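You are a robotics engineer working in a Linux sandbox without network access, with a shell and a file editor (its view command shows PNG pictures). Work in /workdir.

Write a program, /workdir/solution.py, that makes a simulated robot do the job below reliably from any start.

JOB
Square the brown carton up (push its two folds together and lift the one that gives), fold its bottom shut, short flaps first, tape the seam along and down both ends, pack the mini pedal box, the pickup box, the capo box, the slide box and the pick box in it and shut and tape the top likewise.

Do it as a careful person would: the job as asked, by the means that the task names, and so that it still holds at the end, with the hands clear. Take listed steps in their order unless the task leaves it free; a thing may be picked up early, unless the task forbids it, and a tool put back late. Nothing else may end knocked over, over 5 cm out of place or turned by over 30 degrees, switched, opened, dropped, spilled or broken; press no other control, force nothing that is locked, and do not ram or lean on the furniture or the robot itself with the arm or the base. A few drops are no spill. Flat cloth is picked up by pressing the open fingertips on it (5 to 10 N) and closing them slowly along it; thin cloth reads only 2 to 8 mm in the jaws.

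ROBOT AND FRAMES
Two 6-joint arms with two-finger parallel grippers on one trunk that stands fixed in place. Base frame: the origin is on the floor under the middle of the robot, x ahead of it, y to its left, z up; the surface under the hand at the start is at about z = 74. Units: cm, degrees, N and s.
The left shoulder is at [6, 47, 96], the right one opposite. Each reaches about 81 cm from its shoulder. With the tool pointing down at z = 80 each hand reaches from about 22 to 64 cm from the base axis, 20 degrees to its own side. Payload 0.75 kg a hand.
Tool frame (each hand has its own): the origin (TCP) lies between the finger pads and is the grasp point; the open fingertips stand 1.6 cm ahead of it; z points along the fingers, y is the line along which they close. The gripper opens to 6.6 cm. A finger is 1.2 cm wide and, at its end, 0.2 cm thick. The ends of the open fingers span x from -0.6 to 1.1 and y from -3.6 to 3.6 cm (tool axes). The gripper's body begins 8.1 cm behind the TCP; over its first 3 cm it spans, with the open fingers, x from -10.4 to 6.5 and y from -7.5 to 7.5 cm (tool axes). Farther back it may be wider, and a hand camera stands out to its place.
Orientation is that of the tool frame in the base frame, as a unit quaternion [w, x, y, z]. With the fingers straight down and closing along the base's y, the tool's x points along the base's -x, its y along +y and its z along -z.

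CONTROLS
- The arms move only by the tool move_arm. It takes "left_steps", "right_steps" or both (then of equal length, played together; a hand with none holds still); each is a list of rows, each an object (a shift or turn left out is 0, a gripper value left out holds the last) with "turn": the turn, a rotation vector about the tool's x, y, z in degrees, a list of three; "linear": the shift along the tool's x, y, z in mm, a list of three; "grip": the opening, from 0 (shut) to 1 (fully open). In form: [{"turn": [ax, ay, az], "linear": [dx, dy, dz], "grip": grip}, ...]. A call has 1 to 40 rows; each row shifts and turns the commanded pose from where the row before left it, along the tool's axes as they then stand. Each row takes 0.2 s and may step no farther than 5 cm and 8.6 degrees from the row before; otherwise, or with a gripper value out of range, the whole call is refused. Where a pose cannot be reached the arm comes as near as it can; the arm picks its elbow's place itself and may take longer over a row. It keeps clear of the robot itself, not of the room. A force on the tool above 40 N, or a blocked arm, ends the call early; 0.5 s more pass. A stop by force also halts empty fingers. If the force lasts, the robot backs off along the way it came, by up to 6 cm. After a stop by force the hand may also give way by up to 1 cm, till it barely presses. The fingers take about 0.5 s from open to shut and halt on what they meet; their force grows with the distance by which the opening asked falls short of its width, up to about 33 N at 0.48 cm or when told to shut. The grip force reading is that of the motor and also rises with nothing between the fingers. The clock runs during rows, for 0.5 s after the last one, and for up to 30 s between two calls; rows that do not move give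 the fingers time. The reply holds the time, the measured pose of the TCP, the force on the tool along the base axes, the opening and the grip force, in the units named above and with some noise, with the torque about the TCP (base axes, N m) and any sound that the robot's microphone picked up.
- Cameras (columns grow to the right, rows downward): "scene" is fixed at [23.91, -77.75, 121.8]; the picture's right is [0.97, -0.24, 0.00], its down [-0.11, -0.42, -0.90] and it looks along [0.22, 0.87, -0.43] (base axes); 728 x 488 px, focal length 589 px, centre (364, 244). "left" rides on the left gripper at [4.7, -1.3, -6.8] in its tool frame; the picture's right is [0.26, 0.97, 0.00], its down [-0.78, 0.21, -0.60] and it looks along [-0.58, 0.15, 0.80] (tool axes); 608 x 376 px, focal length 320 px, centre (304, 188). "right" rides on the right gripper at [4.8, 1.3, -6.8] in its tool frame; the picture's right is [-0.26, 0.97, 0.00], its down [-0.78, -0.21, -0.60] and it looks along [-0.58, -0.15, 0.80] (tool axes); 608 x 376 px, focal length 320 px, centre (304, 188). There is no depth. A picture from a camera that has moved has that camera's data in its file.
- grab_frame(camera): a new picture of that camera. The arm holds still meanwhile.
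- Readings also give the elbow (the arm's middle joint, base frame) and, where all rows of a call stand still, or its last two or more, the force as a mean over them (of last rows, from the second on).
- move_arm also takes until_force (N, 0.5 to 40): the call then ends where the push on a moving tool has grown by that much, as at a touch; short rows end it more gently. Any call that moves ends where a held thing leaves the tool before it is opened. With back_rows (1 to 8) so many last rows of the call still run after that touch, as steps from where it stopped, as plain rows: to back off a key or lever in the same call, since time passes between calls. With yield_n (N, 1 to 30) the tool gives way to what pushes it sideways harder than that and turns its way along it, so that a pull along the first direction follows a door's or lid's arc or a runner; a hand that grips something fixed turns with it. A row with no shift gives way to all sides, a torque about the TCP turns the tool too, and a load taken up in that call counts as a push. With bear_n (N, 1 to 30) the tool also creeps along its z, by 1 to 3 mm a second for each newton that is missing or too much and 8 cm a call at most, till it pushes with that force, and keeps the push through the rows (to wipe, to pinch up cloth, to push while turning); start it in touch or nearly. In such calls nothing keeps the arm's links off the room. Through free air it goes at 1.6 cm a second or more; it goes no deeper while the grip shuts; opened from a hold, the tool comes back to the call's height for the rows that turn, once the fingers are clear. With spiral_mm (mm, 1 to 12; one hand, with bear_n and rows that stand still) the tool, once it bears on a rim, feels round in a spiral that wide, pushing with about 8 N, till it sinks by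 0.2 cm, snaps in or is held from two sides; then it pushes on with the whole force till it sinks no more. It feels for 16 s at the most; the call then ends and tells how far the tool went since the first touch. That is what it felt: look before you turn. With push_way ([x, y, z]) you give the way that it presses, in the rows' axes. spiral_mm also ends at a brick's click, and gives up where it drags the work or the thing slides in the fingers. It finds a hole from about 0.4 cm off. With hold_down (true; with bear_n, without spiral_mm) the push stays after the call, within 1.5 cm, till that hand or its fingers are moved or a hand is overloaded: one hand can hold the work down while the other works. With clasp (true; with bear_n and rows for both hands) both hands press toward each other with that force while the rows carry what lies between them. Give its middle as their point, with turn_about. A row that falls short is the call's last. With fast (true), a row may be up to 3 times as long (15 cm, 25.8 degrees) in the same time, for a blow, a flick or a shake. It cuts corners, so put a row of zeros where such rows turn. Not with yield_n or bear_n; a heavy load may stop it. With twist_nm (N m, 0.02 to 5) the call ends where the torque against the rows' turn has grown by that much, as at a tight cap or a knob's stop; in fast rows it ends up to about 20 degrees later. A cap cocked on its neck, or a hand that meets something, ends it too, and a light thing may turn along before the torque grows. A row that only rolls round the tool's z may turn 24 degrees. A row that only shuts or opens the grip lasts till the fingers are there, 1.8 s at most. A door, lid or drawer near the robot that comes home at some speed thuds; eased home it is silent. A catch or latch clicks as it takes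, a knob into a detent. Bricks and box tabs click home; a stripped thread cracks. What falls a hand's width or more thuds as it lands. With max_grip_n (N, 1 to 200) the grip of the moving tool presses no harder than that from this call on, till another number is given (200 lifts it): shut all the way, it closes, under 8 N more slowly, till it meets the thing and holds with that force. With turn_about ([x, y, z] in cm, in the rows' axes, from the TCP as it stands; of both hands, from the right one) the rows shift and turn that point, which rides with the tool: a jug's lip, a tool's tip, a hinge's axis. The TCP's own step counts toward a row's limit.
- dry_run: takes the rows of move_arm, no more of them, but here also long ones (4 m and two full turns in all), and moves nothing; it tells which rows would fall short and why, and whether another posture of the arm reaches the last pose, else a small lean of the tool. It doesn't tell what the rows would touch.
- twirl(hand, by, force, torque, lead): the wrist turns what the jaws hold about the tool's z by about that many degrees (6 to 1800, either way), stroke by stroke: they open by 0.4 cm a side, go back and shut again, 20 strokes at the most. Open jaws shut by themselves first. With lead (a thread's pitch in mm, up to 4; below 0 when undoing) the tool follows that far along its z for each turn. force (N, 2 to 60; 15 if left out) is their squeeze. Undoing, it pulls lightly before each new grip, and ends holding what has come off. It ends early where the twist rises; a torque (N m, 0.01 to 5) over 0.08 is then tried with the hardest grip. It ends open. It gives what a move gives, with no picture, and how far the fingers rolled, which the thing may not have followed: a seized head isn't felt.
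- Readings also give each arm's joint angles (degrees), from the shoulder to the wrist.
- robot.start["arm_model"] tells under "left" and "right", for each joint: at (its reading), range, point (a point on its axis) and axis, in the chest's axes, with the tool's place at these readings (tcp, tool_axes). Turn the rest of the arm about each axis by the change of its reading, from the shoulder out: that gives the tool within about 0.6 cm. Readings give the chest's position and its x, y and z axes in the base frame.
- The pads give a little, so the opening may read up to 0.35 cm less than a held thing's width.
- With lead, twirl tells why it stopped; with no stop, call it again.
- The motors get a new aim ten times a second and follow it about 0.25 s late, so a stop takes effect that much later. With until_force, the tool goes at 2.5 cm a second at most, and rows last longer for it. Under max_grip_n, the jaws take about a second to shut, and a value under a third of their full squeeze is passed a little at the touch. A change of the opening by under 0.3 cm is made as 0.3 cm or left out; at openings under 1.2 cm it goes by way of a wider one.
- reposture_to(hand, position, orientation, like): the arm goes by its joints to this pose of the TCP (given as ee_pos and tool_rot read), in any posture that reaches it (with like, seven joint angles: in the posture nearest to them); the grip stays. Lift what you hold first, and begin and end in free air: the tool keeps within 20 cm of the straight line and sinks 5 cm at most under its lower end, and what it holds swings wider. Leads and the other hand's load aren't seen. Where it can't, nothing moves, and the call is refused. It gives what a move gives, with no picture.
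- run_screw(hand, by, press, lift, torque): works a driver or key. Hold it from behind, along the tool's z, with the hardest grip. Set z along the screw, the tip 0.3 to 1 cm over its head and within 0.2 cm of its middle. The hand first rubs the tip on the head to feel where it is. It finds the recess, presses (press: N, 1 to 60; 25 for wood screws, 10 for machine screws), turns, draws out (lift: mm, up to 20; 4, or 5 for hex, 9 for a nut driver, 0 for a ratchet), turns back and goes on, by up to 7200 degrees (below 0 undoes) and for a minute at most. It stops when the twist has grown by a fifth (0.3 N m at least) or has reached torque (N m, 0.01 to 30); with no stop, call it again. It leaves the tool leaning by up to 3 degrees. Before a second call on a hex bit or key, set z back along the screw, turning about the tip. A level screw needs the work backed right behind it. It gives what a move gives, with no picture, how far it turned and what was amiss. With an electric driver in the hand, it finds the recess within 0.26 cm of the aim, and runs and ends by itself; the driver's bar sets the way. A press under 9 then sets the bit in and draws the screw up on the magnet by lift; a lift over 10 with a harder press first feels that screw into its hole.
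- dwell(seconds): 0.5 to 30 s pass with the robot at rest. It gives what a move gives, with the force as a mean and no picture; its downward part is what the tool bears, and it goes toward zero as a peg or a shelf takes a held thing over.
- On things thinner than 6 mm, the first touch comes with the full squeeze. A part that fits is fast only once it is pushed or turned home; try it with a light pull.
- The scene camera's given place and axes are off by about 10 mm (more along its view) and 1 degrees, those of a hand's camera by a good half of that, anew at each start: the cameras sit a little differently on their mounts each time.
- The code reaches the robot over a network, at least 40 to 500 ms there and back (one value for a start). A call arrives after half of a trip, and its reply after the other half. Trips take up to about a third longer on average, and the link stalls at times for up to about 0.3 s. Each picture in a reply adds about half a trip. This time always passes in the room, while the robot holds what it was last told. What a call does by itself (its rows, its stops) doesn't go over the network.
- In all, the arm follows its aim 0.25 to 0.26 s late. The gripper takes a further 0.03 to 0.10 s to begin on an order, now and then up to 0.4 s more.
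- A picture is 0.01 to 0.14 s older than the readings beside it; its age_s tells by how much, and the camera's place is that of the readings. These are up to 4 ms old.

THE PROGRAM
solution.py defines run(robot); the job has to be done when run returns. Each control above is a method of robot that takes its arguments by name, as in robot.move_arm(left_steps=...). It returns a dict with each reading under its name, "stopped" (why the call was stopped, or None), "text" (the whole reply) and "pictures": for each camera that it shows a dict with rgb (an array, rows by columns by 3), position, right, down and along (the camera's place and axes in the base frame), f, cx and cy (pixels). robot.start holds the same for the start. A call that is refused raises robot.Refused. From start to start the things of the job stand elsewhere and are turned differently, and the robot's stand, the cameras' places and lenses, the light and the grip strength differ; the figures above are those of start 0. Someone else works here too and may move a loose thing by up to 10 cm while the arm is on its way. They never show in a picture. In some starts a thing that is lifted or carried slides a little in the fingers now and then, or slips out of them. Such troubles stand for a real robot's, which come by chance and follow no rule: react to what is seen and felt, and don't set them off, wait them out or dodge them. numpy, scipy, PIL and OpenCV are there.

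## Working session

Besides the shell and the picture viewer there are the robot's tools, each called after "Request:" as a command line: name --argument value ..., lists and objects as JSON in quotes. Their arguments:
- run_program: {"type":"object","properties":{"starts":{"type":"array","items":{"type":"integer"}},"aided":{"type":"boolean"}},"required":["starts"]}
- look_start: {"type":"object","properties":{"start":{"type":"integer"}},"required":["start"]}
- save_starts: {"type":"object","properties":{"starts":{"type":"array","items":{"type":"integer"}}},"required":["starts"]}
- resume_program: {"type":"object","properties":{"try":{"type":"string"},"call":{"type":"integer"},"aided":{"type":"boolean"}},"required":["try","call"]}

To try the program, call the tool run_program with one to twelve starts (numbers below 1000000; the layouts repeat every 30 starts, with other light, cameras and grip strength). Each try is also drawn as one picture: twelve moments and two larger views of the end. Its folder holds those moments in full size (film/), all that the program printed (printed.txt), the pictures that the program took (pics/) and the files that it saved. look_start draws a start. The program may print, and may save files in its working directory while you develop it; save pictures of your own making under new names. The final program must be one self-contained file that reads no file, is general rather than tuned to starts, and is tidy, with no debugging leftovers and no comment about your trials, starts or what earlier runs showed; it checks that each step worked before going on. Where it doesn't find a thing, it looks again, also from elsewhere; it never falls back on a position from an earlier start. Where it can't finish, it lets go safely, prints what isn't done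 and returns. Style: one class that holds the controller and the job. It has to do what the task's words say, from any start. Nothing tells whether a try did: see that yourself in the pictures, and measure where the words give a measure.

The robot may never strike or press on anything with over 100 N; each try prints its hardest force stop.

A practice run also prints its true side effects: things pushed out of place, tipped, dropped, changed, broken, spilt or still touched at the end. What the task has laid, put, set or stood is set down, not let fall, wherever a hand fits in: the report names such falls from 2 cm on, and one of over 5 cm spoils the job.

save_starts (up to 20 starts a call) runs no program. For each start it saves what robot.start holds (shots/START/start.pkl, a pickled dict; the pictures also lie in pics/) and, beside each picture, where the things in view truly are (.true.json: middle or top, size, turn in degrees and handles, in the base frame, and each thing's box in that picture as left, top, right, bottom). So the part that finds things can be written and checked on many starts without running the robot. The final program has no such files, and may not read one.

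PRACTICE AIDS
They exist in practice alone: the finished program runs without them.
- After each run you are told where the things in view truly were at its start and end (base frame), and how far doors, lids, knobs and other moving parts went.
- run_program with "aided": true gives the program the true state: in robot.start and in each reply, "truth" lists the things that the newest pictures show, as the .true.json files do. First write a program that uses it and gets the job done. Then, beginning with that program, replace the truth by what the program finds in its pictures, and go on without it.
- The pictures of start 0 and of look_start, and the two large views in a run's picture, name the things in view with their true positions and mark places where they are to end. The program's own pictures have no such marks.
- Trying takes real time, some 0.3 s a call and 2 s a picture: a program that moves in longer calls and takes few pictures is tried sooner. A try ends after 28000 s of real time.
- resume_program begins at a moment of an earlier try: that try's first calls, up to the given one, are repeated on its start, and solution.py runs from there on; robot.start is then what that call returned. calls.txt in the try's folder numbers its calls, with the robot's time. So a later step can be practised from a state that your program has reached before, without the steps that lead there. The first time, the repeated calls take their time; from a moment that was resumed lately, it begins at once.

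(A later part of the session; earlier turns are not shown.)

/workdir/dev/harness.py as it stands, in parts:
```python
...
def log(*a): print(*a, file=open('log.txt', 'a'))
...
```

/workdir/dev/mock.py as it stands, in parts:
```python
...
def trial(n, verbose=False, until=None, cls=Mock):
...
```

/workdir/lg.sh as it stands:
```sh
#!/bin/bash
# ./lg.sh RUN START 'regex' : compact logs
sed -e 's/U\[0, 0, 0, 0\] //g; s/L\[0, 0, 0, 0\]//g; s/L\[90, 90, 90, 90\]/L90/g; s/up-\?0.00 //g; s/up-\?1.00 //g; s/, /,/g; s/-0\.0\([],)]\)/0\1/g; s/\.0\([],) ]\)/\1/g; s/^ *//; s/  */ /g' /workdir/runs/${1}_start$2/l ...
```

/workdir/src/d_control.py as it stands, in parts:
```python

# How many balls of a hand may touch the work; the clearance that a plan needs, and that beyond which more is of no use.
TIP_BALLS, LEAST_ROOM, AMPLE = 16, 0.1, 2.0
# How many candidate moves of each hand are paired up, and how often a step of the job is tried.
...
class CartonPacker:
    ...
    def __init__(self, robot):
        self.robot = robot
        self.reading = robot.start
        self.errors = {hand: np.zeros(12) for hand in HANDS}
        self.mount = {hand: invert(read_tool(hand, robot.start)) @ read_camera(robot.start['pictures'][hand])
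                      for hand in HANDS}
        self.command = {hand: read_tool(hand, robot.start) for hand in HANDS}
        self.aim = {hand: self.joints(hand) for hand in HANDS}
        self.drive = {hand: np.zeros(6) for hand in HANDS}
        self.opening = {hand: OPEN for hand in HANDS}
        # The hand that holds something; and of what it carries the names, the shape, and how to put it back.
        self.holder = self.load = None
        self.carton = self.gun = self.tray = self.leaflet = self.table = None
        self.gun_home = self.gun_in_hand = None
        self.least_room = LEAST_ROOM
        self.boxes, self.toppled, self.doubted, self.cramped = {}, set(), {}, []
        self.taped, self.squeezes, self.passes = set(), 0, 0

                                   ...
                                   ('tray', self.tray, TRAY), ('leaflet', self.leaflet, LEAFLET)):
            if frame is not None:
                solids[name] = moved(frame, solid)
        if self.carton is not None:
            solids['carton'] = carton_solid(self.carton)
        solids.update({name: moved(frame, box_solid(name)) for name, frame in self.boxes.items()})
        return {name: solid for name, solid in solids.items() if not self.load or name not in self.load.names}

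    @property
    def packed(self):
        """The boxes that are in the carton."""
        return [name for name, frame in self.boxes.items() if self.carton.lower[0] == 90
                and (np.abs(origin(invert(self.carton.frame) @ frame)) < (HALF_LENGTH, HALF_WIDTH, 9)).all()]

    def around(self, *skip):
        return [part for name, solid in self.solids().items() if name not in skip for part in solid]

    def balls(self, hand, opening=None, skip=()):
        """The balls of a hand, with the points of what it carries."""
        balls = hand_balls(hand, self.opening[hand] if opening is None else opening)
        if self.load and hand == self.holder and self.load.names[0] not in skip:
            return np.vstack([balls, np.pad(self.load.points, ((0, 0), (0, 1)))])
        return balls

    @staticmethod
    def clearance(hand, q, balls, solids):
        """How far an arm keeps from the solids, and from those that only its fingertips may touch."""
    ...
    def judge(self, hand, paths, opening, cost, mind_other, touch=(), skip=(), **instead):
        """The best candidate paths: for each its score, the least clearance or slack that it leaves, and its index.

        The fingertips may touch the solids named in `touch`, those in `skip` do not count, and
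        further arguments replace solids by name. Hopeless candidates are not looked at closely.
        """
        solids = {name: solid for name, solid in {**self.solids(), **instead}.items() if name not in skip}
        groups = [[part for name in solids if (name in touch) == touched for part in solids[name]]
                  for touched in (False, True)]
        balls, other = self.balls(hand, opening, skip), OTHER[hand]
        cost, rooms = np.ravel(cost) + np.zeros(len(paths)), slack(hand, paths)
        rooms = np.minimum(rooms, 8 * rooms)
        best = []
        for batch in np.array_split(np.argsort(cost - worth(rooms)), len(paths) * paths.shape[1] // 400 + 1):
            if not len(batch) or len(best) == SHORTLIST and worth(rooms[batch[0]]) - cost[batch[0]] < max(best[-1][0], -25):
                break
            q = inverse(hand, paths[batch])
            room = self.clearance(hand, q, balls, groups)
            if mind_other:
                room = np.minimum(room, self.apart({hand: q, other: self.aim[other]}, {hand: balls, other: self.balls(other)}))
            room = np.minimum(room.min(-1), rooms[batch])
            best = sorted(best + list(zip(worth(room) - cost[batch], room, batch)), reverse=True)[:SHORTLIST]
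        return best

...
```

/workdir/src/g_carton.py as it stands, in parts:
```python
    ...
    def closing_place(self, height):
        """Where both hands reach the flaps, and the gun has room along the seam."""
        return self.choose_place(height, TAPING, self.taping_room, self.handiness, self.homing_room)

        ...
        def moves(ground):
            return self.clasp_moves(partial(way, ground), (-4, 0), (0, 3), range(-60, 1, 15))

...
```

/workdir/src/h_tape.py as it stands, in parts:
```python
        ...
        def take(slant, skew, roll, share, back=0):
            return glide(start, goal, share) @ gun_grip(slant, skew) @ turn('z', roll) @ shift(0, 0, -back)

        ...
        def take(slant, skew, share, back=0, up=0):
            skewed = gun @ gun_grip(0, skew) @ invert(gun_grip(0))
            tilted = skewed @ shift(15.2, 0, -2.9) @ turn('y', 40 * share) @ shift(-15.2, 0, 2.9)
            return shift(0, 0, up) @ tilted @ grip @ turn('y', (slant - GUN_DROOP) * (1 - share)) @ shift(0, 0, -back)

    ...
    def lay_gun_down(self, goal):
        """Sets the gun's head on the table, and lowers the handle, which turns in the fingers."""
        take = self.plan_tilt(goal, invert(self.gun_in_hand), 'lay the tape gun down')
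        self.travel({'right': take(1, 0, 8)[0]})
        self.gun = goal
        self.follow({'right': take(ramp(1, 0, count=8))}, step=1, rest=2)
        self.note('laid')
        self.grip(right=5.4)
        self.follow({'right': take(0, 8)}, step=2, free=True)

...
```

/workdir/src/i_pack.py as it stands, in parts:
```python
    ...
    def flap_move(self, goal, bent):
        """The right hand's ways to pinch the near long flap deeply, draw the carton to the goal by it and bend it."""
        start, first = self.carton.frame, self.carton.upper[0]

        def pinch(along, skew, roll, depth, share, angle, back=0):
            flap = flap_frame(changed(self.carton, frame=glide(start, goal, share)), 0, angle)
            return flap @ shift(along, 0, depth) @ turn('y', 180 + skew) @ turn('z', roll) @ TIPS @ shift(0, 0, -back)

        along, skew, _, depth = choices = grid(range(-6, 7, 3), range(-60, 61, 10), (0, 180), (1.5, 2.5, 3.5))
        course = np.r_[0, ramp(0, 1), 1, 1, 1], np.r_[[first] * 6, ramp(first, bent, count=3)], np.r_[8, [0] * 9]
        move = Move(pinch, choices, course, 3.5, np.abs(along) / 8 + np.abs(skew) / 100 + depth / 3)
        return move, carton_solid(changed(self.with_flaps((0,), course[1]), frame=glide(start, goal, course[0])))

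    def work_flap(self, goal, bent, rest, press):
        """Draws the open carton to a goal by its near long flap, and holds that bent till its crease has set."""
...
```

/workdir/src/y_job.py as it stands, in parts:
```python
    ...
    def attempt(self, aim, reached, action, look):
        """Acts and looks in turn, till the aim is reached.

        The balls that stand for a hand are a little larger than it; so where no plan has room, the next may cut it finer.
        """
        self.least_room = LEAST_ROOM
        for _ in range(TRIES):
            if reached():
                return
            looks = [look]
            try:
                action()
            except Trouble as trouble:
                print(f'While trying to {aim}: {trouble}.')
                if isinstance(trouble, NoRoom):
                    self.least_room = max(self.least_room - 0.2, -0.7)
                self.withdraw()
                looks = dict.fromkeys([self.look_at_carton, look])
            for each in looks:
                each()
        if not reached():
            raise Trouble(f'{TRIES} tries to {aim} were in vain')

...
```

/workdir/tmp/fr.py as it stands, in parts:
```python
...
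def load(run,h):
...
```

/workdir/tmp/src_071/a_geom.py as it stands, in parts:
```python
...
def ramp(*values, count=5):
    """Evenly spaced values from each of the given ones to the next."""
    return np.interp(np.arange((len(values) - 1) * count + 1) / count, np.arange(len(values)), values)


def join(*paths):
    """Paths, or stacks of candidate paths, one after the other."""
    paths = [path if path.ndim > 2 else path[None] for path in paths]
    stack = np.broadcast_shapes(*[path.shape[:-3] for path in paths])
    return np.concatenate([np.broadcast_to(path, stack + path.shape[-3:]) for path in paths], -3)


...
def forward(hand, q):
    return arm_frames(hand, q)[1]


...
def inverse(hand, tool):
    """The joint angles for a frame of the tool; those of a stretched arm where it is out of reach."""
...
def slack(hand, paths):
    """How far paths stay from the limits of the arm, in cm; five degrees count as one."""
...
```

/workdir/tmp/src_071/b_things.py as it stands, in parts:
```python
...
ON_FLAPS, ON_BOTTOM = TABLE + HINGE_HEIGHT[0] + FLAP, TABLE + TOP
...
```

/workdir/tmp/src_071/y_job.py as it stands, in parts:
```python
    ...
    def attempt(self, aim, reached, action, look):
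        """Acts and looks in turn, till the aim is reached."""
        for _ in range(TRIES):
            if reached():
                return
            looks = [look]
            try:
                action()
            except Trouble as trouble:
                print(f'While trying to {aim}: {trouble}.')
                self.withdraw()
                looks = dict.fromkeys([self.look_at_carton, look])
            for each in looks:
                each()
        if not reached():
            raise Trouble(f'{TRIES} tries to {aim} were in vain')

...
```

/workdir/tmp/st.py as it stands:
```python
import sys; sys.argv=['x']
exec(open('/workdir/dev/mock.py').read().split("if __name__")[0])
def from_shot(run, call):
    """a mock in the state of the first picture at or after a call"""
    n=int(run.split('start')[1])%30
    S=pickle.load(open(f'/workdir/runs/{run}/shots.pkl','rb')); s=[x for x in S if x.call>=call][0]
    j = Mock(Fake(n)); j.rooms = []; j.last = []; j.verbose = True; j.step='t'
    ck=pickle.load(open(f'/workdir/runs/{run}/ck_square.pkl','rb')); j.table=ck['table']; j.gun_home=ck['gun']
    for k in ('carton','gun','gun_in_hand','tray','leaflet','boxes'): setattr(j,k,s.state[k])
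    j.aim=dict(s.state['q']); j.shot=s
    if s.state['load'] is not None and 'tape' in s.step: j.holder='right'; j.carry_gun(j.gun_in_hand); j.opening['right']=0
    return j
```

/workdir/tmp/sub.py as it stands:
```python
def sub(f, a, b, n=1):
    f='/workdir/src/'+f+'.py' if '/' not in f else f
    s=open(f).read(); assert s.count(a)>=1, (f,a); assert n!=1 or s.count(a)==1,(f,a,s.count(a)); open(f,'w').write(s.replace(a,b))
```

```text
truly, parts that move: brown carton left wall turns from 90 (shut) to 0 (open) degrees: 2 at the start, 2 to 135 on the way, 89.5 at the end; brown carton left bottom flap turns from 90 (shut) to 0 (open) degrees: 0 at the start, 0 to 151.4 on the way, 89.7 at the end; brown carton left top flap turns from 90 (shut) to 0 (open) degrees: 0 at the start, 0 to 136.8 on the way, 90 at the end; brown carton front bottom flap turns from 90 (shut) to 0 (open) degrees: 0 at the start, 0 to 92 on the way, 90 at the end; brown carton front top flap turns from 90 (shut) to 0 (open) degrees: 0 at the start, -85.9 to 90.6 on the way, 90.2 at the end; brown carton back wall turns from 90 (shut) to 0 (open) degrees: 178 at the start, 45 to 178 on the way, 90.5 at the end; brown carton back bottom flap turns from 90 (shut) to 0 (open) degrees: 0 at the start, -5 to 92 on the way, 90 at the end; brown carton back top flap turns from 90 (shut) to 0 (open) degrees: 0 at the start, -3.5 to 90.7 on the way, 90.3 at the end
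  tape .##############|
  tape ###############|
  tape2 ###############|
The carton is packed and taped shut.
['home:499'] end 1163 s, real 1416, cpu 139

start 136: the program ran to its end; ended at 1433 s after 621 calls; force stops 1, the hardest at 40 N; side effects: none; picture: runs/075_start136/film.png
truly, at the start (base frame, cm): mini pedal box middle [35.8, 25.4, 76.6], turned -12.0 degrees; brown carton inside top [25.8, -14.2, 82.3], turned -74.0 degrees; pickup box middle [49.5, 22.5, 76.0], turned -12.0 degrees; capo box middle [31.0, 16.9, 75.6], turned -14.0 degrees; slide box middle [41.6, 14.8, 76.0], turned -14.0 degrees; pick box middle [51.2, 12.8, 75.4], turned -11.0 degrees; brown carton left wall middle [29.2, -10.1, 74.8], turned to 2.0 degrees (shut 90.0, open 0.0); brown carton left top flap middle [37.7, -7.8, 74.8], turned to 0.0 degrees (shut 90.0, open 0.0); brown carton front top flap middle [38.9, -10.6, 74.2], turned to 0.0 degrees (shut 90.0, open 0.0); brown carton left bottom flap middle [20.8, -12.5, 74.8], turned to 0.0 degrees (shut 90.0, open 0.0); brown carton front bottom flap middle [21.3, -15.5, 74.2], turned to 0.0 degrees (shut 90.0, open 0.0); brown carton back wall middle [34.4, -28.4, 75.1], turned to 178.0 degrees (shut 90.0, open 0.0); blue order tray middle [41.9, 19.4, 74.6], turned -102.0 degrees; brown carton back top flap middle [43.2, -26.0, 75.1], turned to 0.0 degrees (shut 90.0, open 0.0); brown carton back bottom flap middle [25.6, -30.9, 75.1], turned to 0.0 degrees (shut 90.0, open 0.0); carton leaflet middle [61.7, -17.2, 87.3], turned -90.0 degrees
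truly, at the end (base frame, cm): brown carton middle [43.5, -10.3, 79.2], turned -51.0 degrees; brown carton right top flap middle [41.5, -20.9, 83.9], turned to 90.0 degrees (shut 90.0, open 0.0); brown carton back top flap middle [33.8, -17.9, 84.3], turned to 90.2 degrees (shut 90.0, open 0.0); red tape gun middle [34.7, -47.5, 76.9], turned -7.0 degrees; brown carton right wall middle [44.0, -24.1, 79.2], turned to 90.1 degrees (shut 90.0, open 0.0); brown carton back wall middle [30.6, -20.4, 79.2], turned to 89.9 degrees (shut 90.0, open 0.0); brown carton front top flap middle [40.3, -12.8, 84.3], turned to 90.3 degrees (shut 90.0, open 0.0); brown carton left top flap middle [32.6, -9.8, 83.9], turned to 90.0 degrees (shut 90.0, open 0.0); blue order tray middle [41.9, 19.4, 74.6], turned -102.0 degrees; carton leaflet middle [61.7, -17.2, 87.3], turned -90.0 degrees; brown carton left wall middle [30.1, -6.6, 79.2], turned to 90.1 degrees (shut 90.0, open 0.0)
truly, parts that move: brown carton left wall turns from 90 (shut) to 0 (open) degrees: 2 at the start, 2 to 135.1 on the way, 90.1 at the end; brown carton left top flap turns from 90 (shut) to 0 (open) degrees: 0 at the start, 0 to 136.8 on the way, 90 at the end; brown carton front top flap turns from 90 (shut) to 0 (open) degrees: 0 at the start, -4.9 to 90.8 on the way, 90.3 at the end; brown carton left bottom flap turns from 90 (shut) to 0 (open) degrees: 0 at the start, 0 to 142.6 on the way, 89.7 at the end; brown carton front bottom flap turns from 90 (shut) to 0 (open) degrees: 0 at the start, 0 to 91.4 on the way, 90 at the end; brown carton back wall turns from 90 (shut) to 0 (open) degrees: 178 at the start, 45 to 178 on the way, 89.9 at the end; brown carton back top flap turns from 90 (shut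) to 0 (open) degrees: 0 at the start, -84.4 to 90.7 on the way, 90.2 at the end; brown carton back bottom flap turns from 90 (shut) to 0 (open) degrees: 0 at the start, -5.4 to 91.2 on the way, 90 at the end
  tape ###############|
While trying to pack the pickup box: the carton seems to have moved.
While trying to tape the top: stopped in row 26 (right hand): the force on the tool passed its limit at 40 N (the readings are from after the stop); the commanded pose is now the measured one.
  tape2 .............  |
  tape2 ...............|
  tape2 ...............|
  tape2 ###############|
The carton is packed and taped shut.
['home:607'] end 1433 s, real 1799, cpu 208

start 132: the program ran to its end; ended at 1156 s after 505 calls; force stops 0; side effects: none; picture: runs/075_start132/film.png
truly, at the start (base frame, cm): brown carton middle [42.4, -23.2, 74.2], turned -91.0 degrees; mini pedal box middle [54.4, 17.9, 76.6], turned -114.0 degrees; brown carton inside top [37.9, -23.1, 82.3], turned -91.0 degrees; pickup box middle [48.6, 5.1, 76.0], turned -114.0 degrees; capo box middle [47.2, 24.4, 75.6], turned -116.0 degrees; slide box middle [42.8, 14.5, 76.0], turned -116.0 degrees; pick box middle [38.7, 5.6, 75.4], turned -113.0 degrees; brown carton left bottom flap middle [33.7, -20.0, 74.8], turned to 0.0 degrees (shut 90.0, open 0.0); brown carton left wall middle [42.4, -20.2, 74.8], turned to 2.0 degrees (shut 90.0, open 0.0); brown carton front bottom flap middle [33.3, -23.0, 74.2], turned to 0.0 degrees (shut 90.0, open 0.0); brown carton left top flap middle [51.2, -20.3, 74.8], turned to 0.0 degrees (shut 90.0, open 0.0); brown carton front top flap middle [51.5, -23.4, 74.2], turned to 0.0 degrees (shut 90.0, open 0.0); blue order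 tray middle [47.2, 13.2, 74.6], turned 156.0 degrees; brown carton back bottom flap middle [32.9, -39.0, 75.1], turned to 0.0 degrees (shut 90.0, open 0.0); brown carton back wall middle [42.1, -39.2, 75.1], turned to 178.0 degrees (shut 90.0, open 0.0); brown carton right bottom flap middle [33.3, -42.0, 74.5], turned to -0.0 degrees (shut 90.0, open 0.0)
truly, at the end (base frame, cm): brown carton middle [32.3, -19.8, 79.2], turned 140.0 degrees; brown carton front top flap middle [34.9, -16.7, 84.3], turned to 90.2 degrees (shut 90.0, open 0.0); brown carton left top flap middle [43.0, -18.1, 83.9], turned to 90.0 degrees (shut 90.0, open 0.0); brown carton left wall middle [46.1, -20.6, 79.2], turned to 89.6 degrees (shut 90.0, open 0.0); brown carton back top flap middle [40.2, -10.3, 84.3], turned to 90.2 degrees (shut 90.0, open 0.0); brown carton right top flap middle [32.1, -8.9, 83.9], turned to 90.0 degrees (shut 90.0, open 0.0); brown carton front bottom flap middle [35.0, -16.7, 74.2], turned to 90.0 degrees (shut 90.0, open 0.0); carton leaflet middle [68.0, -31.0, 87.3], turned -90.0 degrees; red tape gun middle [43.5, -64.1, 76.9], turned 0.0 degrees; brown carton back wall middle [42.8, -7.2, 79.2], turned to 90.4 degrees (shut 90.0, open 0.0); brown carton right wall middle [29.0, -6.3, 79.2], turned to 89.6 degrees (shut 90.0, open 0.0); blue order tray middle [47.2, 13.2, 74.6], turned 156.0 degrees
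truly, parts that move: brown carton left bottom flap turns from 90 (shut) to 0 (open) degrees: 0 at the start, 0 to 152.8 on the way, 89.8 at the end; brown carton left wall turns from 90 (shut) to 0 (open) degrees: 2 at the start, 2 to 135.1 on the way, 89.6 at the end; brown carton front bottom flap turns from 90 (shut) to 0 (open) degrees: 0 at the start, -0.9 to 91.3 on the way, 90 at the end; brown carton left top flap turns from 90 (shut) to 0 (open) degrees: 0 at the start, 0 to 136.9 on the way, 90 at the end; brown carton front top flap turns from 90 (shut) to 0 (open) degrees: 0 at the start, -83.2 to 90.9 on the way, 90.2 at the end; brown carton back bottom flap turns from 90 (shut) to 0 (open) degrees: 0 at the start, -5.1 to 91.3 on the way, 90 at the end; brown carton back wall turns from 90 (shut) to 0 (open) degrees: 178 at the start, 45 to 178 on the way, 90.4 at the end; brown carton right bottom flap turns from 90 (shut) to 0 (open) degrees: -0 at the start, -0 to 139.5 on the way, 89.7 at the end
  tape #############  |
  tape #############  |
  tape ###############|
  tape2 #############  |
  tape2 ###############|
The carton is packed and taped shut.
['home:502'] end 1156 s, real 1458, cpu 148

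start 130: the program ran to its end; ended at 1284 s after 505 calls; force stops 0; side effects: none; picture: runs/075_start130/film.png
truly, at the start (base frame, cm): mini pedal box middle [42.4, 32.3, 76.6], turned -95.0 degrees; brown carton inside top [34.2, -4.3, 82.3], turned -89.0 degrees; pickup box middle [41.2, 18.4, 76.0], turned -95.0 degrees; capo box middle [33.4, 36.1, 75.6], turned -97.0 degrees; slide box middle [32.6, 25.3, 76.0], turned -97.0 degrees; pick box middle [31.8, 15.5, 75.4], turned -94.0 degrees; brown carton left wall middle [38.6, -1.2, 74.8], turned to 2.0 degrees (shut 90.0, open 0.0); brown carton left bottom flap middle [29.8, -1.4, 74.8], turned to 0.0 degrees (shut 90.0, open 0.0); brown carton front bottom flap middle [29.5, -4.4, 74.2], turned to 0.0 degrees (shut 90.0, open 0.0); brown carton left top flap middle [47.3, -1.0, 74.8], turned to 0.0 degrees (shut 90.0, open 0.0); blue order tray middle [37.2, 25.5, 74.6], turned 175.0 degrees; brown carton front top flap middle [47.8, -4.0, 74.2], turned to 0.0 degrees (shut 90.0, open 0.0); brown carton back wall middle [39.0, -20.2, 75.1], turned to 178.0 degrees (shut 90.0, open 0.0); brown carton back bottom flap middle [29.8, -20.4, 75.1], turned to 0.0 degrees (shut 90.0, open 0.0); brown carton right wall middle [39.0, -23.2, 74.5], turned to 2.0 degrees (shut 90.0, open 0.0); brown carton back top flap middle [48.1, -20.0, 75.1], turned to 0.0 degrees (shut 90.0, open 0.0)
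truly, at the end (base frame, cm): brown carton middle [32.8, -19.9, 79.2], turned 134.0 degrees; brown carton front top flap middle [35.8, -17.1, 84.3], turned to 90.2 degrees (shut 90.0, open 0.0); brown carton left top flap middle [43.6, -19.4, 83.9], turned to 90.0 degrees (shut 90.0, open 0.0); red tape gun middle [43.8, -38.1, 76.9], turned -3.0 degrees; brown carton left wall middle [46.5, -22.3, 79.2], turned to 89.5 degrees (shut 90.0, open 0.0); blue order tray middle [37.2, 25.5, 74.6], turned 175.0 degrees; brown carton back top flap middle [41.6, -11.3, 84.3], turned to 90.3 degrees (shut 90.0, open 0.0); brown carton right top flap middle [33.8, -9.1, 83.9], turned to 90.0 degrees (shut 90.0, open 0.0); brown carton front bottom flap middle [35.8, -17.1, 74.2], turned to 90.0 degrees (shut 90.0, open 0.0); brown carton back wall middle [44.6, -8.5, 79.2], turned to 90.5 degrees (shut 90.0, open 0.0); brown carton right wall middle [30.9, -6.2, 79.2], turned to 89.5 degrees (shut 90.0, open 0.0)
truly, parts that move: brown carton left wall turns from 90 (shut) to 0 (open) degrees: 2 at the start, 2 to 135 on the way, 89.5 at the end; brown carton left bottom flap turns from 90 (shut) to 0 (open) degrees: 0 at the start, 0 to 152.3 on the way, 89.7 at the end; brown carton front bottom flap turns from 90 (shut) to 0 (open) degrees: 0 at the start, 0 to 91.8 on the way, 90 at the end; brown carton left top flap turns from 90 (shut) to 0 (open) degrees: 0 at the start, 0 to 136.9 on the way, 90 at the end; brown carton front top flap turns from 90 (shut) to 0 (open) degrees: 0 at the start, -83.7 to 90.8 on the way, 90.2 at the end; brown carton back wall turns from 90 (shut) to 0 (open) degrees: 178 at the start, 45 to 178 on the way, 90.5 at the end; brown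 carton back bottom flap turns from 90 (shut) to 0 (open) degrees: 0 at the start, -6 to 91.8 on the way, 90.1 at the end; brown carton right wall turns from 90 (shut) to 0 (open) degrees: 2 at the start, 2 to 135 on the way, 89.5 at the end
  tape ###############|
While trying to pack the pickup box: the pickup box is not between the fingers.
  tape2 ###############|
The carton is packed and taped shut.
['home:502'] end 1284 s, real 1566, cpu 142
```

```bash
cd /workdir
./lg.sh 075 117 ' tow ' | cut -c1-190 | head -12; echo; ./lg.sh 075 119 'square|STOP' | cut -c1-200 | head -22; echo;  ./lg.sh 075 136 'tape2|STOP' | cut -c1-200 | head -14
```

```text
423 tow check [340 323 198 195] [ 986 992 921 1004] [0 0 1 1] (0.2,0.2,0,0) 
425 tow gripped the flap 0.22 e [-0.2,0.1,0.1] [0,0.1,0] F [2,-2,-1] [4,-2,6] 
426 tow towed e [-0.2,0.2,0.2] [-0.1,-0.1,0] F [1,0,-2] [10,2,-5] 
427 tow WITHDRAW <run_path>.Trouble: the right arm cannot follow its path
434 tow see (38.5,-14.2,79.2,-44) sh90 U[-44,-1,2,0] L90 like 0.30 TRUE (38.3,-14.5,79.3,-44) sh89 U[-43,0,0,0] L90 
437 tow check [330 330 186 186] [ 987 987 1077 909] [0 0 1 1] (0.2,0.3,0,0) 
439 tow gripped the flap 0.22 e [-0.2,0.1,-0.2] [0.1,0.1,0] F [6,-3,1] [-6,-6,4] 
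440 tow towed e [-0.2,0.1,-0.2] [-0.1,0,0] F [5,-2,1] [-11,-8,5] 
441 tow WITHDRAW <run_path>.Trouble: the right arm cannot follow its path
448 tow see (38.7,-14.1,79.2,-44) sh89 U[-45,0,2,0] L90 like 0.30 TRUE (38.5,-14.4,79.2,-44) sh89 U[-44,0,0,0] L90 
451 tow check [337 337 195 193] [990 990 953 979] [0 0 1 1] (0.2,0.3,0,0) 
453 tow gripped the flap 0.22 e [-0.1,0.1,-0.1] [0,0.3,0.1] F [5,-1,-1] [-6,-4,5] 

27 square gun (42.3,-42.5,76.9,1) (0.8,0.5,0,1) 
31 square gripped the handle 2.16 e [0,0,0.4] [0,0,-0.3] F [2,-3,1] [5,0,7] 
37 square check [203 197 203 144] [ 897 1358 897 1629] [0 1 0 1] (0.2,0.5,0.1,1) 
39 square slid e [-0.3,0.3,0.5] [0.6,1.3,0.1] F [5,-2,2] [4,10,10] 
43 square see (37.6,-18.9,74.8,-90) sh3 like 0.32 TRUE (38,-18.8,74.6,-90) sh2 
46 square check [575 575 400 575] [1642 1642 2052 1642] [0 0 1 0] (0.2,0.4,0.1,1) 
STOP 49 stopped in row 1 (right hand): the force on the tool passed its limit at 40 N (the readings are from after the stop); the commanded pose is now the me
49 square WITHDRAW <run_path>.Trouble: stopped in row 1 (right hand): the force on the tool passed its limit at 40 N (the readings are from after the stop); the commande
55 square see (37.5,-18.9,74.8,-91) sh3 like 0.32 TRUE (37.3,-19.3,74.6,-91) sh2 
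58 square check [575 575 402 575] [1594 1594 2052 1594] [0 0 1 0] (0.2,0.4,0.1,1) 
63 square squeezed 0.01 -0.01 37.85 4 e [0.7,0.4,0.4] [0.1,-0.6,0] F [-13,22,16] [-9,-11,6] 
65 square squeezed -0.5 36.73 3.4 e [0.8,0.3,0.4] [0.1,-0.6,0.2] F [-5,14,13] [-6,-11,2] 
67 square upright 0.1 e [0.5,0.1,0.3] [0.2,0.3,0.7] F [8,-6,-7] [-7,-5,13] (37.7,-12.2,82.3,-90) sh86 
71 square left gone e [-0.1,-0.1,-0.3] [0.1,0.7,0.6] F [7,-5,-5] [-6,-3,13] (37.7,-10.5,82.3,-90) sh97 
73 square over e [-0.1,0,-0.3] [0.7,0.6,1.3] F [6,-5,-5] [-12,-18,22] 
75 square back e [-0.1,0.1,-0.1] [-0.1,2.8,-1.2] F [3,-4,-4] [2,11,19] 
79 square see (37.5,-12.4,82.4,-90) sh92 like 0.32 TRUE (37.6,-12.8,82.4,-91) sh92 
square:25 stand:80 short:94 long:108 tape:128 turn:182 pickup:232 slide:283 pedal:313 capo:343 pick:388 tow:418 short2:438 long2:451 tape2:472 home:527

477 tape2 gun (38.3,-64.3,76.9,-5) (-0.4,-0.1,0,1) 
482 tape2 gripped the handle 2.16 e [0.2,0.1,0.8] [-0.1,0.1,0] F [6,-6,0] [-5,3,5] 
490 tape2 grip [-5.8 -1.6 -0.1] phi53.2 [-5.9 -1.8 -0.4] phi54 2.16 
492 tape2 check [221 221 228 160] [685 685 867 568] [0 0 1 1] (-0.5,-0.1,0,-0) 
494 tape2 held e [0.4,-2,5.4] [0.1,-0.4,0.6] F [3,-11,22] [-8,1,-7] 
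495 tape2 roll [13.06,-5.5,102,0,0] e [0.4,-1.9,5.4] [0.2,0.2,-0.4] F [4,-10,23] [15,1,-5] 
496 tape2 roll [12.56,-5.5,102,7,0] e [0.4,-1.9,5.4] [0.5,-0.7,-0.1] F [3,-9,23] [13,-3,-6] rip
496 tape2 felt 0.9 e [0.4,-1.9,5.4] [0.5,-0.7,-0.1] F [3,-9,23] [13,-3,-6] 
497 tape2 roll [12.56,-5.5,102,7,0] e [0.4,-1.9,5.4] [0.7,-0.7,-0.2] F [2,-9,23] [18,-3,-5] rip
497 tape2 felt 0.63 e [0.4,-1.9,5.4] [0.7,-0.7,-0.2] F [2,-9,23] [18,-3,-5] 
498 tape2 roll [12.56,-5.5,102,7,0] e [0.4,-1.9,5.4] [0.8,-0.7,0] F [3,-8,23] [16,-3,-6] 
498 tape2 felt 0.34 e [0.4,-1.9,5.4] [0.8,-0.7,0] F [3,-8,23] [16,-3,-6] 
499 tape2 roll [12.56,-2.5,102,7,-2] e [0.4,-1.9,5.4] [0.7,-1,-0.5] F [1,-7,23] [6,-5,-14] 
499 tape2 felt -0.03 e [0.4,-1.9,5.4] [0.7,-1,-0.5] F [1,-7,23] [6,-5,-14] 
```

```bash
cd /workdir; ./lg.sh 075 136 'tape2|STOP' | cut -c1-170 | grep -v -E 'felt' | sed -n '11,34p'; python3 tmp/snd.py 075_start119 45 50;  python3 tmp/snd.py 075_start136 510 517; sed -n '/^def pressed/,/^def [a-oq-z]/p' src/a_geom.py
```

```text
500 tape2 roll [10.76,2.5,102,0,0] e [0.4,-1.9,5.4] [0.3,0.1,-0.3] F [2,-8,23] [16,2,0] 
501 tape2 roll [10.76,1.2,102,0,7] e [0.4,-1.9,5.4] [0.5,0.2,1.4] F [4,-9,22] [6,0,14] 
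502 tape2 roll [8,1.2,97,2,7] e [0.4,-1.9,5.4] [0.3,0.2,1.7] F [2,-8,22] [10,1,10] snap
503 tape2 roll [5,1.2,92,2,7] e [0.4,-1.9,5.3] [0.4,0.2,1.8] F [4,-6,21] [9,4,12] 
507 tape2 roll [5,1.2,92,2,7] e [0.1,-1.2,4.5] [0.1,0.3,1.7] F [7,-6,23] [3,-1,5] 
508 tape2 roll [0.5,1.2,78,2,7] e [0.1,-1.2,4.5] [0.7,-0.1,2] F [5,-3,23] [-2,-12,7] 
509 tape2 roll [0.5,1.2,78,2,7] e [0.1,-1.2,4.5] [0.4,0,1.5] F [3,-3,22] [-3,-9,-2] 
510 tape2 roll [-4,1.2,65,2,7] e [0.2,-1.1,4.5] [2,-1.1,0.8] F [2,-1,24] [3,-23,-2] 
511 tape2 roll [-9,1.2,41,1,7] e [0.1,-1.1,4.5] [0.6,0.2,1] F [2,-2,23] [1,-20,1] 
512 tape2 roll [-13.46,-0.7,33,0,0] e [0.1,-1.1,4.5] [0.2,0.4,-0.6] F [2,-1,23] [3,-28,-5] 
513 tape2 roll [-12.56,-0.7,33,-7,0] e [0.1,-1.1,4.5] [0.2,0.6,-0.5] F [2,-2,23] [-2,28,-7] 
514 tape2 roll [-12.56,-0.7,33,-7,0] e [0,-1.1,4.5] [-0.4,1,0] F [1,0,23] [-5,31,-5] 
515 tape2 roll [-12.56,-3,31,-7,2] e [0,-1.1,4.5] [-0.4,0.9,0.1] F [1,-2,22] [-2,-20,-1] 
516 tape2 roll [-12.56,-5.5,30,-7,2] e [0,-1.1,4.5] [-0.5,1,0.4] F [2,-1,22] [-5,-2,1] rip
517 tape2 roll [-16.56,-5.5,62,0,0] e [0,-1.2,4.5] [0.2,0.4,-0.4] F [0,0,22] [0,20,-5] rip
518 tape2 roll [-18.56,6,65,0,0] e [0,-1.2,4.5] [0,0.3,-0.1] F [0,0,23] [0,-21,-12] snap
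STOP 521 stopped in row 26 (right hand): the force on the tool passed its limit at 40 N (the readings are from after the stop); the commanded pose is now the m
521 tape2 WITHDRAW <run_path>.Trouble: stopped in row 26 (right hand): the force on the tool passed its limit at 40 N (the readings are from after the stop); the command
525 tape2 laid e [0,0,0.1] [0.7,0.1,0.9] F [-3,3,0] [-6,2,18] 
531 tape2 see (36.5,-15.3,79.2,-52) sh91 U[90,90,90,90] L90 like 0.19 TRUE (37.1,-15.4,79.2,-52) sh90 U[53,88,53,88] L90 
531 tape2 see (36.7,-15.5,79.2,-51) sh89 U[90,90,90,90] L90 like 0.19 TRUE (37.1,-15.4,79.2,-52) sh90 U[53,88,53,88] L90 
531 tape2 see (25.9,-17.6,82.4,-90) sh88 U[90,90,90,90] L90 like 0.14 TRUE (37.1,-15.4,79.2,-52) sh90 U[90,90,90,90] L[53,88,53,88] 
533 tape2 see (36.6,-15.4,79.2,-52) sh91 U[90,90,90,90] L90 like 0.21 TRUE (37.1,-15.4,79.2,-52) sh90 U[53,88,53,88] L90 
535 tape2 gun (39.3,-65.3,76.9,-5) (-0.4,0,0,1) 
47 move {'r': 7, 'l': 7} 122.1 [36.8, -37.5, 77.1] [0, -1, 6] [] 
48 move {'r': 6, 'l': 6} 124.0 [36.9, -37.4, 76.5] [-15, -8, 35] [] 
49 move {'r': 14, 'l': 14} 124.8 [36.8, -37.4, 76.5] [-2, 0, 5] [] stopped in row 1 (right hand): the force on the tool passed its limit at 40 N (the readings are from after the stop); the commanded pose is now the measured one
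50 move {'r': 16} 128.8 [36.9, -44.0, 95.9] [0, 2, -8] [] 
510 move {'r': 13} 1132.2 [31.3, -7.0, 104.8] [3, -23, -2] [] 
511 move {'r': 19} 1136.5 [22.4, 3.7, 100.2] [1, -20, 1] [] 
512 move {'r': 13} 1139.7 [18.5, 8.7, 95.8] [3, -28, -5] [] 
513 move {'r': 6} 1141.5 [20.3, 7.6, 95.6] [-2, 28, -7] [] 
514 move {'r': 5} 1143.0 [20.4, 7.1, 96.1] [-5, 31, -5] [] 
515 move {'r': 7} 1145.0 [20.2, 7.2, 92.9] [-2, -20, -1] [] 
516 move {'r': 7} 1147.0 [20.1, 7.3, 90.3] [-5, -2, 1] ['heard: rip'] 
517 move {'r': 16} 1150.8 [22.4, 4.0, 96.7] [0, 20, -5] ['heard: rip'] 
def pressed(hand, tools, forces):
    """The same for a push with the fingertips."""
    return pressing(hand, tools, tools @ invert(TIPS), forces)


def slack(hand, paths):
```

```bash
cd /workdir; sed -n '/^def inverse/,/^def pressed/p' src/a_geom.py; grep -n "JOINT_LOW" src/a_geom.py | head -2; cat > tmp/q5.py <<'E'
exec(open('/workdir/tmp/st.py').read())
for c in (421,435):
    j=from_shot('075_start117',c)
    old=j.follow
    def follow(paths,**k):
        for h,p in paths.items():
            p=join(p); s=[slack(h,p[i:i+1]) for i in range(len(p))]; i=np.argmin(s)
            if s[i]<.5: print(h,i,len(p),round(s[i],2),inverse(h,p[i]))
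        old(paths,**k)
    j.follow=follow
    try: j.work_flap(j.closing_place(ON_BOTTOM), 46, 0, 3)
    except Trouble as e: print(e)
    print(j.rooms)
st,M,err=pickle.load(open('/workdir/runs/075_start136/moves.pkl','rb'))
for m in M:
    if m[0] in (520,521): print(m[0],len(m[2].get('right_steps',[])),{k:v for k,v in m[3].items() if k.startswith('right') and 'rot' not in k})
E
OMP_NUM_THREADS=1 python3 tmp/q5.py
```

```text
def inverse(hand, tool):
    """The joint angles for a frame of the tool; those of a stretched arm where it is out of reach."""
    x, y, z = np.moveaxis(wrist_of(tool) - SHOULDER[hand], -1, 0)
    out, upper, crank = np.hypot(x, y), norm(UPPER_ARM), atan(UPPER_ARM[0], UPPER_ARM[2])
    bend = np.degrees(np.arccos(np.clip((out ** 2 + z ** 2 - upper ** 2 - FOREARM ** 2) / (2 * upper * FOREARM), -1, 1)))
    base, lift = atan(y, x), atan(out, z) - atan(FOREARM * sin(bend), upper + FOREARM * cos(bend)) - crank
    m = turn('y', -lift - bend - crank) @ turn('z', -base) @ tool
    return np.stack([base, lift, bend + crank, atan(m[..., 1, 2], m[..., 0, 2]),
                     atan(np.hypot(m[..., 0, 2], m[..., 1, 2]), m[..., 2, 2]), atan(m[..., 2, 1], -m[..., 2, 0])], -1)


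def lag(q, drive):
    """How far the soft joints stay behind their aims: through friction against the way they are driven, and by sagging."""
    forearm = sin(q[1] + q[2])
    load = sin(q[1] + 11) + 0.67 * forearm
    return drive * vec(0.14, 0.53 + 0.43 * abs(load), 0.43, 0.15, 0.25, 0.15) - vec(0, 1.13 * load, 0.42 * forearm, 0, 0, 0)


def pressing(hand, tools, points, forces):
    """The frames to aim at so that the soft arm, held at `tools`, pushes with `forces` at the frames `points`."""
    q = inverse(hand, tools)
    nudged = forward(hand, q[..., None, :] + np.eye(6)) @ (invert(tools) @ points)[..., None, :, :]
    torques = ((origin(nudged) - origin(points)[..., None, :]) * forces[..., None, :]).sum(-1) * np.degrees(0.01)
    return forward(hand, q + torques / STIFFNESS)


def pressed(hand, tools, forces):
191:JOINT_LOW = vec(-174, -103, 3, -174, 10, -174.5)
262:    limits = np.minimum(q - JOINT_LOW, JOINT_HIGH - q).min(-1) / 5
right 0 9 0.46 [ 29.9   1.6 144.6 125.7  12.3 -47.8]
right 1 9 -0.25 [ 30.9   1.2 140.5  74.3   8.7   4.4]
the right arm cannot follow its path
['t:0.5[[6,0,0,1.5]] {r:slack@6[30,1,144,126,13,-48]=0.5}']
right 1 9 -0.24 [ 30.5   1.2 141.2  84.7   8.8  -6.4]
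the right arm cannot follow its path
['t:0.8[[6,0,0,1.5]]']
520 40 {'right_ee_pos': [36.11, -48.38, 97.14], 'right_wrist_force': [12.6, -0.8, -1.3], 'right_ft_torque': [-0.18, 0.53, 0.1], 'right_grip_width': 2.16, 'right_finger_force': 32.6, 'right_joint angles': [-4.4, -17.2, 0.0, 126.6, 3.1, 56.1, 170.7], 'right_elbow': [2.8, -46.81, 126.38], "right joints allow a turn about the tool's z of": [0.0, -340.0]}
521 26 {'right_ee_pos': [30.37, -49.92, 77.83], 'right_wrist_force': [5.0, 1.8, 4.5], 'right_mean force': [-18.89, 2.68, 34.19], 'right_ft_torque': [-0.27, 0.02, 0.05], 'right_grip_width': 2.16, 'right_finger_force': 33.4, 'right_joint angles': [-6.7, 9.4, 0.0, 144.0, -0.7, 25.8, 170.9], 'right_elbow': [16.71, -48.19, 124.59], "right joints allow a turn about the tool's z of": [0.0, -340.0]}
```

```bash
cd /workdir; cat > tmp/q7.py <<'E'
import glob,re,numpy as np
for f in sorted(glob.glob('/workdir/runs/07[15]_*/log.txt')):
    felt=[]; out=[]; 
    for l in open(f):
        if ' grip [' in l: felt=[]
        if ' roll [' in l: last=eval(re.findall(r'\[[^\]]*\]',l)[0])
        if ' felt ' in l: felt.append((0 if last[3]>6 else 2 if last[3]<-6 else 1, float(l.split()[3])))
        if ' laid ' in l:
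            e=re.findall(r'\[([^\]]*)\]',l); s=[round(sum(v for k,v in felt if k==i),1) for i in range(3)]
            out.append(f'{s} e[{e[1]}] Fz{e[3].split(",")[2]}'.replace(', ',','))
    print(f.split('/')[3][9:],' | '.join(out))
E
python3 tmp/q7.py
```

```text
100 [1.8,-0.2,-1.4] e[0.6,-0.2,0.9] Fz 22 | [1.6,-0.4,-2.4] e[0.6,0.1,0.9] Fz 22
101 [1.7,-0.7,-1.8] e[1.1,-0.6,1.1] Fz 26 | [1.7,-0.2,-1.5] e[0.5,-0.0,1.0] Fz 25
103 
105 [1.3,-0.1,-1.7] e[0.6,-0.3,0.6] Fz 5 | [1.7,-0.8,-1.5] e[0.7,0.0,0.9] Fz 20
107 [1.9,-0.6,-1.3] e[0.7,-0.3,0.9] Fz 22 | [1.9,-0.7,-1.6] e[0.8,0.1,1.0] Fz 28
109 [1.8,0.0,-2.2] e[0.8,-0.1,1.0] Fz 3 | [1.4,-0.0,-2.0] e[0.6,0.1,0.9] Fz 20
113 
92 [1.9,-0.8,-1.3] e[0.7,-0.2,0.9] Fz 16 | [1.7,-0.9,-1.8] e[0.5,-0.1,1.0] Fz 20
94 [2.0,-0.2,-2.0] e[0.6,-0.1,0.9] Fz 19
96 [2.1,-0.5,-2.0] e[0.6,-0.2,0.9] Fz 19 | [2.4,-0.5,-1.7] e[0.6,-0.2,0.7] Fz 21
97 [1.7,0.1,-2.1] e[0.8,-0.0,0.9] Fz 20 | [1.9,-0.5,-1.8] e[0.6,0.1,1.0] Fz 19
99 [1.6,-0.6,-1.4] e[0.6,-0.3,0.7] Fz 16 | [2.0,-1.1,-1.3] e[0.5,-0.1,0.9] Fz 17
114 [1.6,-0.4,-1.4] e[0.7,-0.3,0.3] Fz 11 | [1.6,-0.7,-1.8] e[0.4,0.1,0.6] Fz 6
115 [2.0,-0.4,-1.5] e[0.7,-0.2,0.8] Fz 9 | [2.1,-0.2,-1.9] e[0.7,-0.1,0.9] Fz 20
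116 [1.3,-0.4,-1.6] e[0.8,-0.4,1.0] Fz 24 | [1.8,-0.9,-1.8] e[0.6,0.2,0.9] Fz 17
117 [1.6,-0.6,-1.4] e[0.8,-0.2,1.0] Fz 19
118 [2.2,-0.8,-1.3] e[0.6,-0.0,0.9] Fz 19 | [1.6,-0.5,-1.6] e[0.7,-0.1,1.0] Fz 25
119 [2.1,-0.8,-1.6] e[0.4,-0.1,0.7] Fz 9 | [1.7,-0.6,-2.0] e[0.4,-0.1,1.0] Fz 26
124 [1.7,-0.3,-1.4] e[0.8,-0.0,1.4] Fz 20 | [1.8,-0.3,-1.4] e[0.6,-0.3,0.8] Fz 17 | [1.5,-0.2,-1.9] e[0.9,0.1,1.1] Fz 24
130 [1.4,-0.2,-1.4] e[0.6,-0.3,0.9] Fz 19 | [1.8,-0.9,-1.4] e[0.4,0.0,1.1] Fz 17
132 [1.8,0.1,-1.7] e[0.7,-0.2,0.8] Fz 17 | [2.2,-0.4,-2.2] e[0.5,-0.1,0.9] Fz 17
133 [1.6,-0.4,-1.6] e[0.4,-0.3,0.7] Fz 14 | [1.5,-0.3,-2.3] e[0.8,0.1,1.0] Fz 25
136 [2.3,-0.8,-1.4] e[0.2,-0.0,0.4] Fz 14 | [1.8,-0.9,-1.5] e[0.7,0.1,0.9] Fz 18 | [2.0,-0.4,-2.2] e[0.8,-0.3,0.6] Fz 28
143 [2.4,-0.3,-1.8] e[0.5,-0.1,0.8] Fz 16 | [1.3,0.6,-1.1] e[0.6,-0.1,0.9] Fz 25
```

```bash
cd /workdir; cat > tmp/e1.py <<'E'
exec(open('tmp/sub.py').read())
sub('i_pack', """        course = np.r_[0, ramp(0, 1), 1, 1, 1], np.r_[[first] * 6, ramp(first, bent, count=3)], np.r_[8, [0] * 9]
""", """        course = np.r_[0, ramp(0, 1), [1] * 8], np.r_[[first] * 6, ramp(first, bent, count=8)], np.r_[8, [0] * 14]
""")
sub('h_tape', "self.follow({'right': take(ramp(1, 0, count=8))}, step=1, rest=2)", "self.follow({'right': take(ramp(1, 0, count=8), 0, ramp(0, 0.6, count=8))}, step=1, rest=2)")
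sub('d_control', "        self.least_room = LEAST_ROOM\n", "")
sub('d_control', "self.taped, self.squeezes, self.passes = set(), 0, 0", "self.taped, self.squeezes, self.passes, self.setbacks = set(), 0, 0, 0")
sub('d_control', """# How many balls of a hand may touch the work; the clearance that a plan needs, and that beyond which more is of no use.
TIP_BALLS, LEAST_ROOM, AMPLE = 16, 0.1, 2.0""", """# How many balls of a hand may touch the work, and the clearance beyond which more is of no use.
TIP_BALLS, AMPLE = 16, 2.0""")
sub('d_control', """    def around(self, *skip):""", """    @property
    def daring(self):
        \"\"\"Grows as a step fails again and again; plans then stray from the usual choice, and cut it finer.\"\"\"
        return np.clip(self.setbacks - 1, 0, 4)

    @property
    def least_room(self):
        \"\"\"The clearance that a plan needs; the balls that stand for a hand are a little larger than it.\"\"\"
        return 0.1 - 0.2 * self.daring

    def around(self, *skip):""")
sub('d_control', """        cost, rooms = np.ravel(cost) + np.zeros(len(paths)), slack(hand, paths)
        rooms = np.minimum(rooms, 8 * rooms)
        best = []
""", """        cost = np.ravel(cost) + 0.5 * self.daring * np.random.default_rng(self.setbacks).random(len(paths))
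        rooms, best = slack(hand, paths), []
        rooms = np.minimum(rooms, 8 * rooms)
""")
sub('y_job', """        \"\"\"Acts and looks in turn, till the aim is reached.

        The balls that stand for a hand are a little larger than it; so where no plan has room, the next may cut it finer.
        \"\"\"
        self.least_room = LEAST_ROOM
""", """        \"\"\"Acts and looks in turn, till the aim is reached.\"\"\"
        self.setbacks = 0
""")
sub('y_job', """                if isinstance(trouble, NoRoom):
                    self.least_room = max(self.least_room - 0.2, -0.7)
""", """                self.setbacks += 1
""")
E
python3 tmp/e1.py; sed -i '/^st,M,err/,$d' tmp/q5.py; OMP_NUM_THREADS=1 python3 tmp/q5.py; for s in 124 114 130 119 133; do echo $s; ./lg.sh 075 $s 'WITHDRAW' | cut -c1-90; done; ./lg.sh 075 130 pickup | cut -c1-150 | sed -n '9,16p';  ./lg.sh 075 119 capo | cut -c1-150 | head -12
```

```text
right 0 9 0.46 [ 29.9   1.6 144.6 125.7  12.3 -47.8]
right 1 9 -0.25 [ 30.9   1.2 140.5  74.3   8.7   4.4]
the right arm cannot follow its path
['t:0.5[[6,0,0,1.5]] {r:slack@6[30,1,144,126,13,-48]=0.5}']
right 1 9 -0.23 [ 59.5   1.2 141.2 -84.7   8.9   6.4]
the right arm cannot follow its path
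['t:0.5[[-6,0,180,1.5]] {r:slack@7[59,1,137,-36,13,-44]=0.5}']
124
566 home WITHDRAW NoneType: None
114
209 turn WITHDRAW <run_path>.Trouble: the carton seems to have moved
444 tape2 WITHDRAW <run_path>.Trouble: the tape gun seems to have moved
515 home WITHDRAW NoneType: None
130
262 pickup WITHDRAW <run_path>.Trouble: the pickup box is not between the fingers
502 home WITHDRAW NoneType: None
119
49 square WITHDRAW <run_path>.Trouble: stopped in row 1 (right hand): the force on the too
350 capo WITHDRAW <run_path>.Trouble: the capo box is not between the fingers
527 home WITHDRAW NoneType: None
133
196 turn WITHDRAW <run_path>.Trouble: the carton seems to have moved
509 home WITHDRAW NoneType: None
241 pickup box pickup box (41.4,18.7,76,85) (0.2,0.3,0,0) t0 
244 pickup close pickup box (41.5,18.7,76,86) (0.3,0.3,0,1) t0 
247 pickup gripped the pickup box 4.52 e [-0.1,0.1,-0.2] [0.1,-0.1,0.4] F [0,1,6] [5,2,-1] 
251 pickup down pickup box e [-0.1,-0.2,0.1] [0.1,-0.2,0.5] F [1,-4,3] [4,1,0] 
255 pickup box pickup box (29.8,-0.6,75.6,-1) (0.4,0.3,0,0) t0 
258 pickup close pickup box (29.8,-0.5,75.6,-1) (0.4,0.4,0,-0) t0 
261 pickup gripped the pickup box 0 e [-0.4,0.1,-0.2] [0.1,-0.1,0] F [5,-2,0] [0,0,3] 
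262 pickup WITHDRAW <run_path>.Trouble: the pickup box is not between the fingers
24 survey box capo box (54.5,41.8,75.6,32) (-0.7,0.9,0,0) t0 
346 capo close capo box (54.4,41.8,75.6,33) (-0.8,0.9,0,1) t0 
349 capo gripped the capo box 0 e [-0.2,0.2,-0.1] [-0.3,-0.2,-0.2] F [-2,1,4] [5,2,-1] 
350 capo WITHDRAW <run_path>.Trouble: the capo box is not between the fingers
356 capo see (36.1,-26.3,79.2,12) sh90 U[-42,-1,1,-1] L90 like 0.34 TRUE (35.8,-26.6,79.3,11) sh90 U[-40,0,0,0] L90 
358 capo box capo box (57.1,34.9,75.6,38) (-0.6,0.9,0,1) t0 
361 capo close capo box (57,34.8,75.6,38) (-0.7,0.8,0,1) t0 
364 capo gripped the capo box 3.7 e [-0.1,-0.2,-0.2] [0.4,0.1,0] F [-9,2,4] [-5,-1,-3] 
368 capo down capo box e [-0.1,0.1,-0.2] [0.5,0.1,0] F [-3,7,9] [-3,-2,-1] 
372 capo box capo box (30.1,-0.4,75.2,0) (-0.1,0.3,0,1) t0 
375 capo close capo box (30.1,-0.4,75.2,0) (-0.1,0.3,0,1) t0 
378 capo gripped the capo box 3.7 e [-0.3,0.1,-0.2] [-0.1,0.1,-0.1] F [6,-2,1] [3,8,8] 
```

```bash
cd /workdir; cat > tmp/e1.py <<'E'
exec(open('tmp/sub.py').read())
sub('i_pack', """        course = np.r_[0, ramp(0, 1), [1] * 8], np.r_[[first] * 6, ramp(first, bent, count=8)], np.r_[8, [0] * 14]
""", """        course = np.r_[0, ramp(0, 1), [1] * 16], np.r_[[first] * 6, ramp(first, bent, count=16)], np.r_[8, [0] * 22]
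""")
E
python3 tmp/e1.py; OMP_NUM_THREADS=1 python3 tmp/q5.py; cat > tmp/q8.py <<'E'
# how near the followed paths come to the limits, by caller
exec(open('/workdir/tmp/st.py').read())
import collections,inspect
W=collections.defaultdict(list)
class M(Mock):
    def play(s, tracks, *a, **k):
        c=[f.function for f in inspect.stack()[1:4]]
        if c[0]=='follow':
            for h,t in tracks.items():
                sl=slack(h,forward(h,np.array(t))[:,None]); i=sl.argmin(); W[c[1],h].append((round(float(sl[i]),1),N,np.round(t[i]).astype(int).tolist()))
        super().play(tracks,*a,**k)
import io,contextlib
for N in [int(x) for x in open('/workdir/tmp/list').read().split()]:
    with contextlib.redirect_stdout(io.StringIO()) as o: trial(N,cls=M)
    if ' ok' not in o.getvalue()[:8]: print(o.getvalue()[:200])
for k,v in W.items():
    v.sort()
    if v[0][0]<.7: print(k,v[0],[x[0] for x in v[1:5]])
E
echo 0 3 4 7 10 12 13 16 20 23 27 29 > tmp/list; OMP_NUM_THREADS=1 python3 tmp/q8.py
```

```text
['t:0.6[[3,10,0,2.5]] {r:slack@22[38,52,55,6,119,88]=0.6 r:carton@22b34=0.7}']
['t:0.6[[3,10,0,2.5]] {r:slack@22[38,52,55,6,119,88]=0.6 r:carton@22b34=0.7}']
('clasp_carton', 'left') (0.5, 23, [-60, 38, 119, -160, 65, 172]) [0.6, 0.6, 0.6, 0.6]
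('work_flap', 'right') (0.6, 23, [35, -9, 152, 102, 13, -16]) [1.0, 1.6, 2.5, 2.5]
('bend', 'right') (0.5, 23, [36, -9, 151, 81, 13, 6]) [0.6, 0.9, 1.0, 1.1]
```

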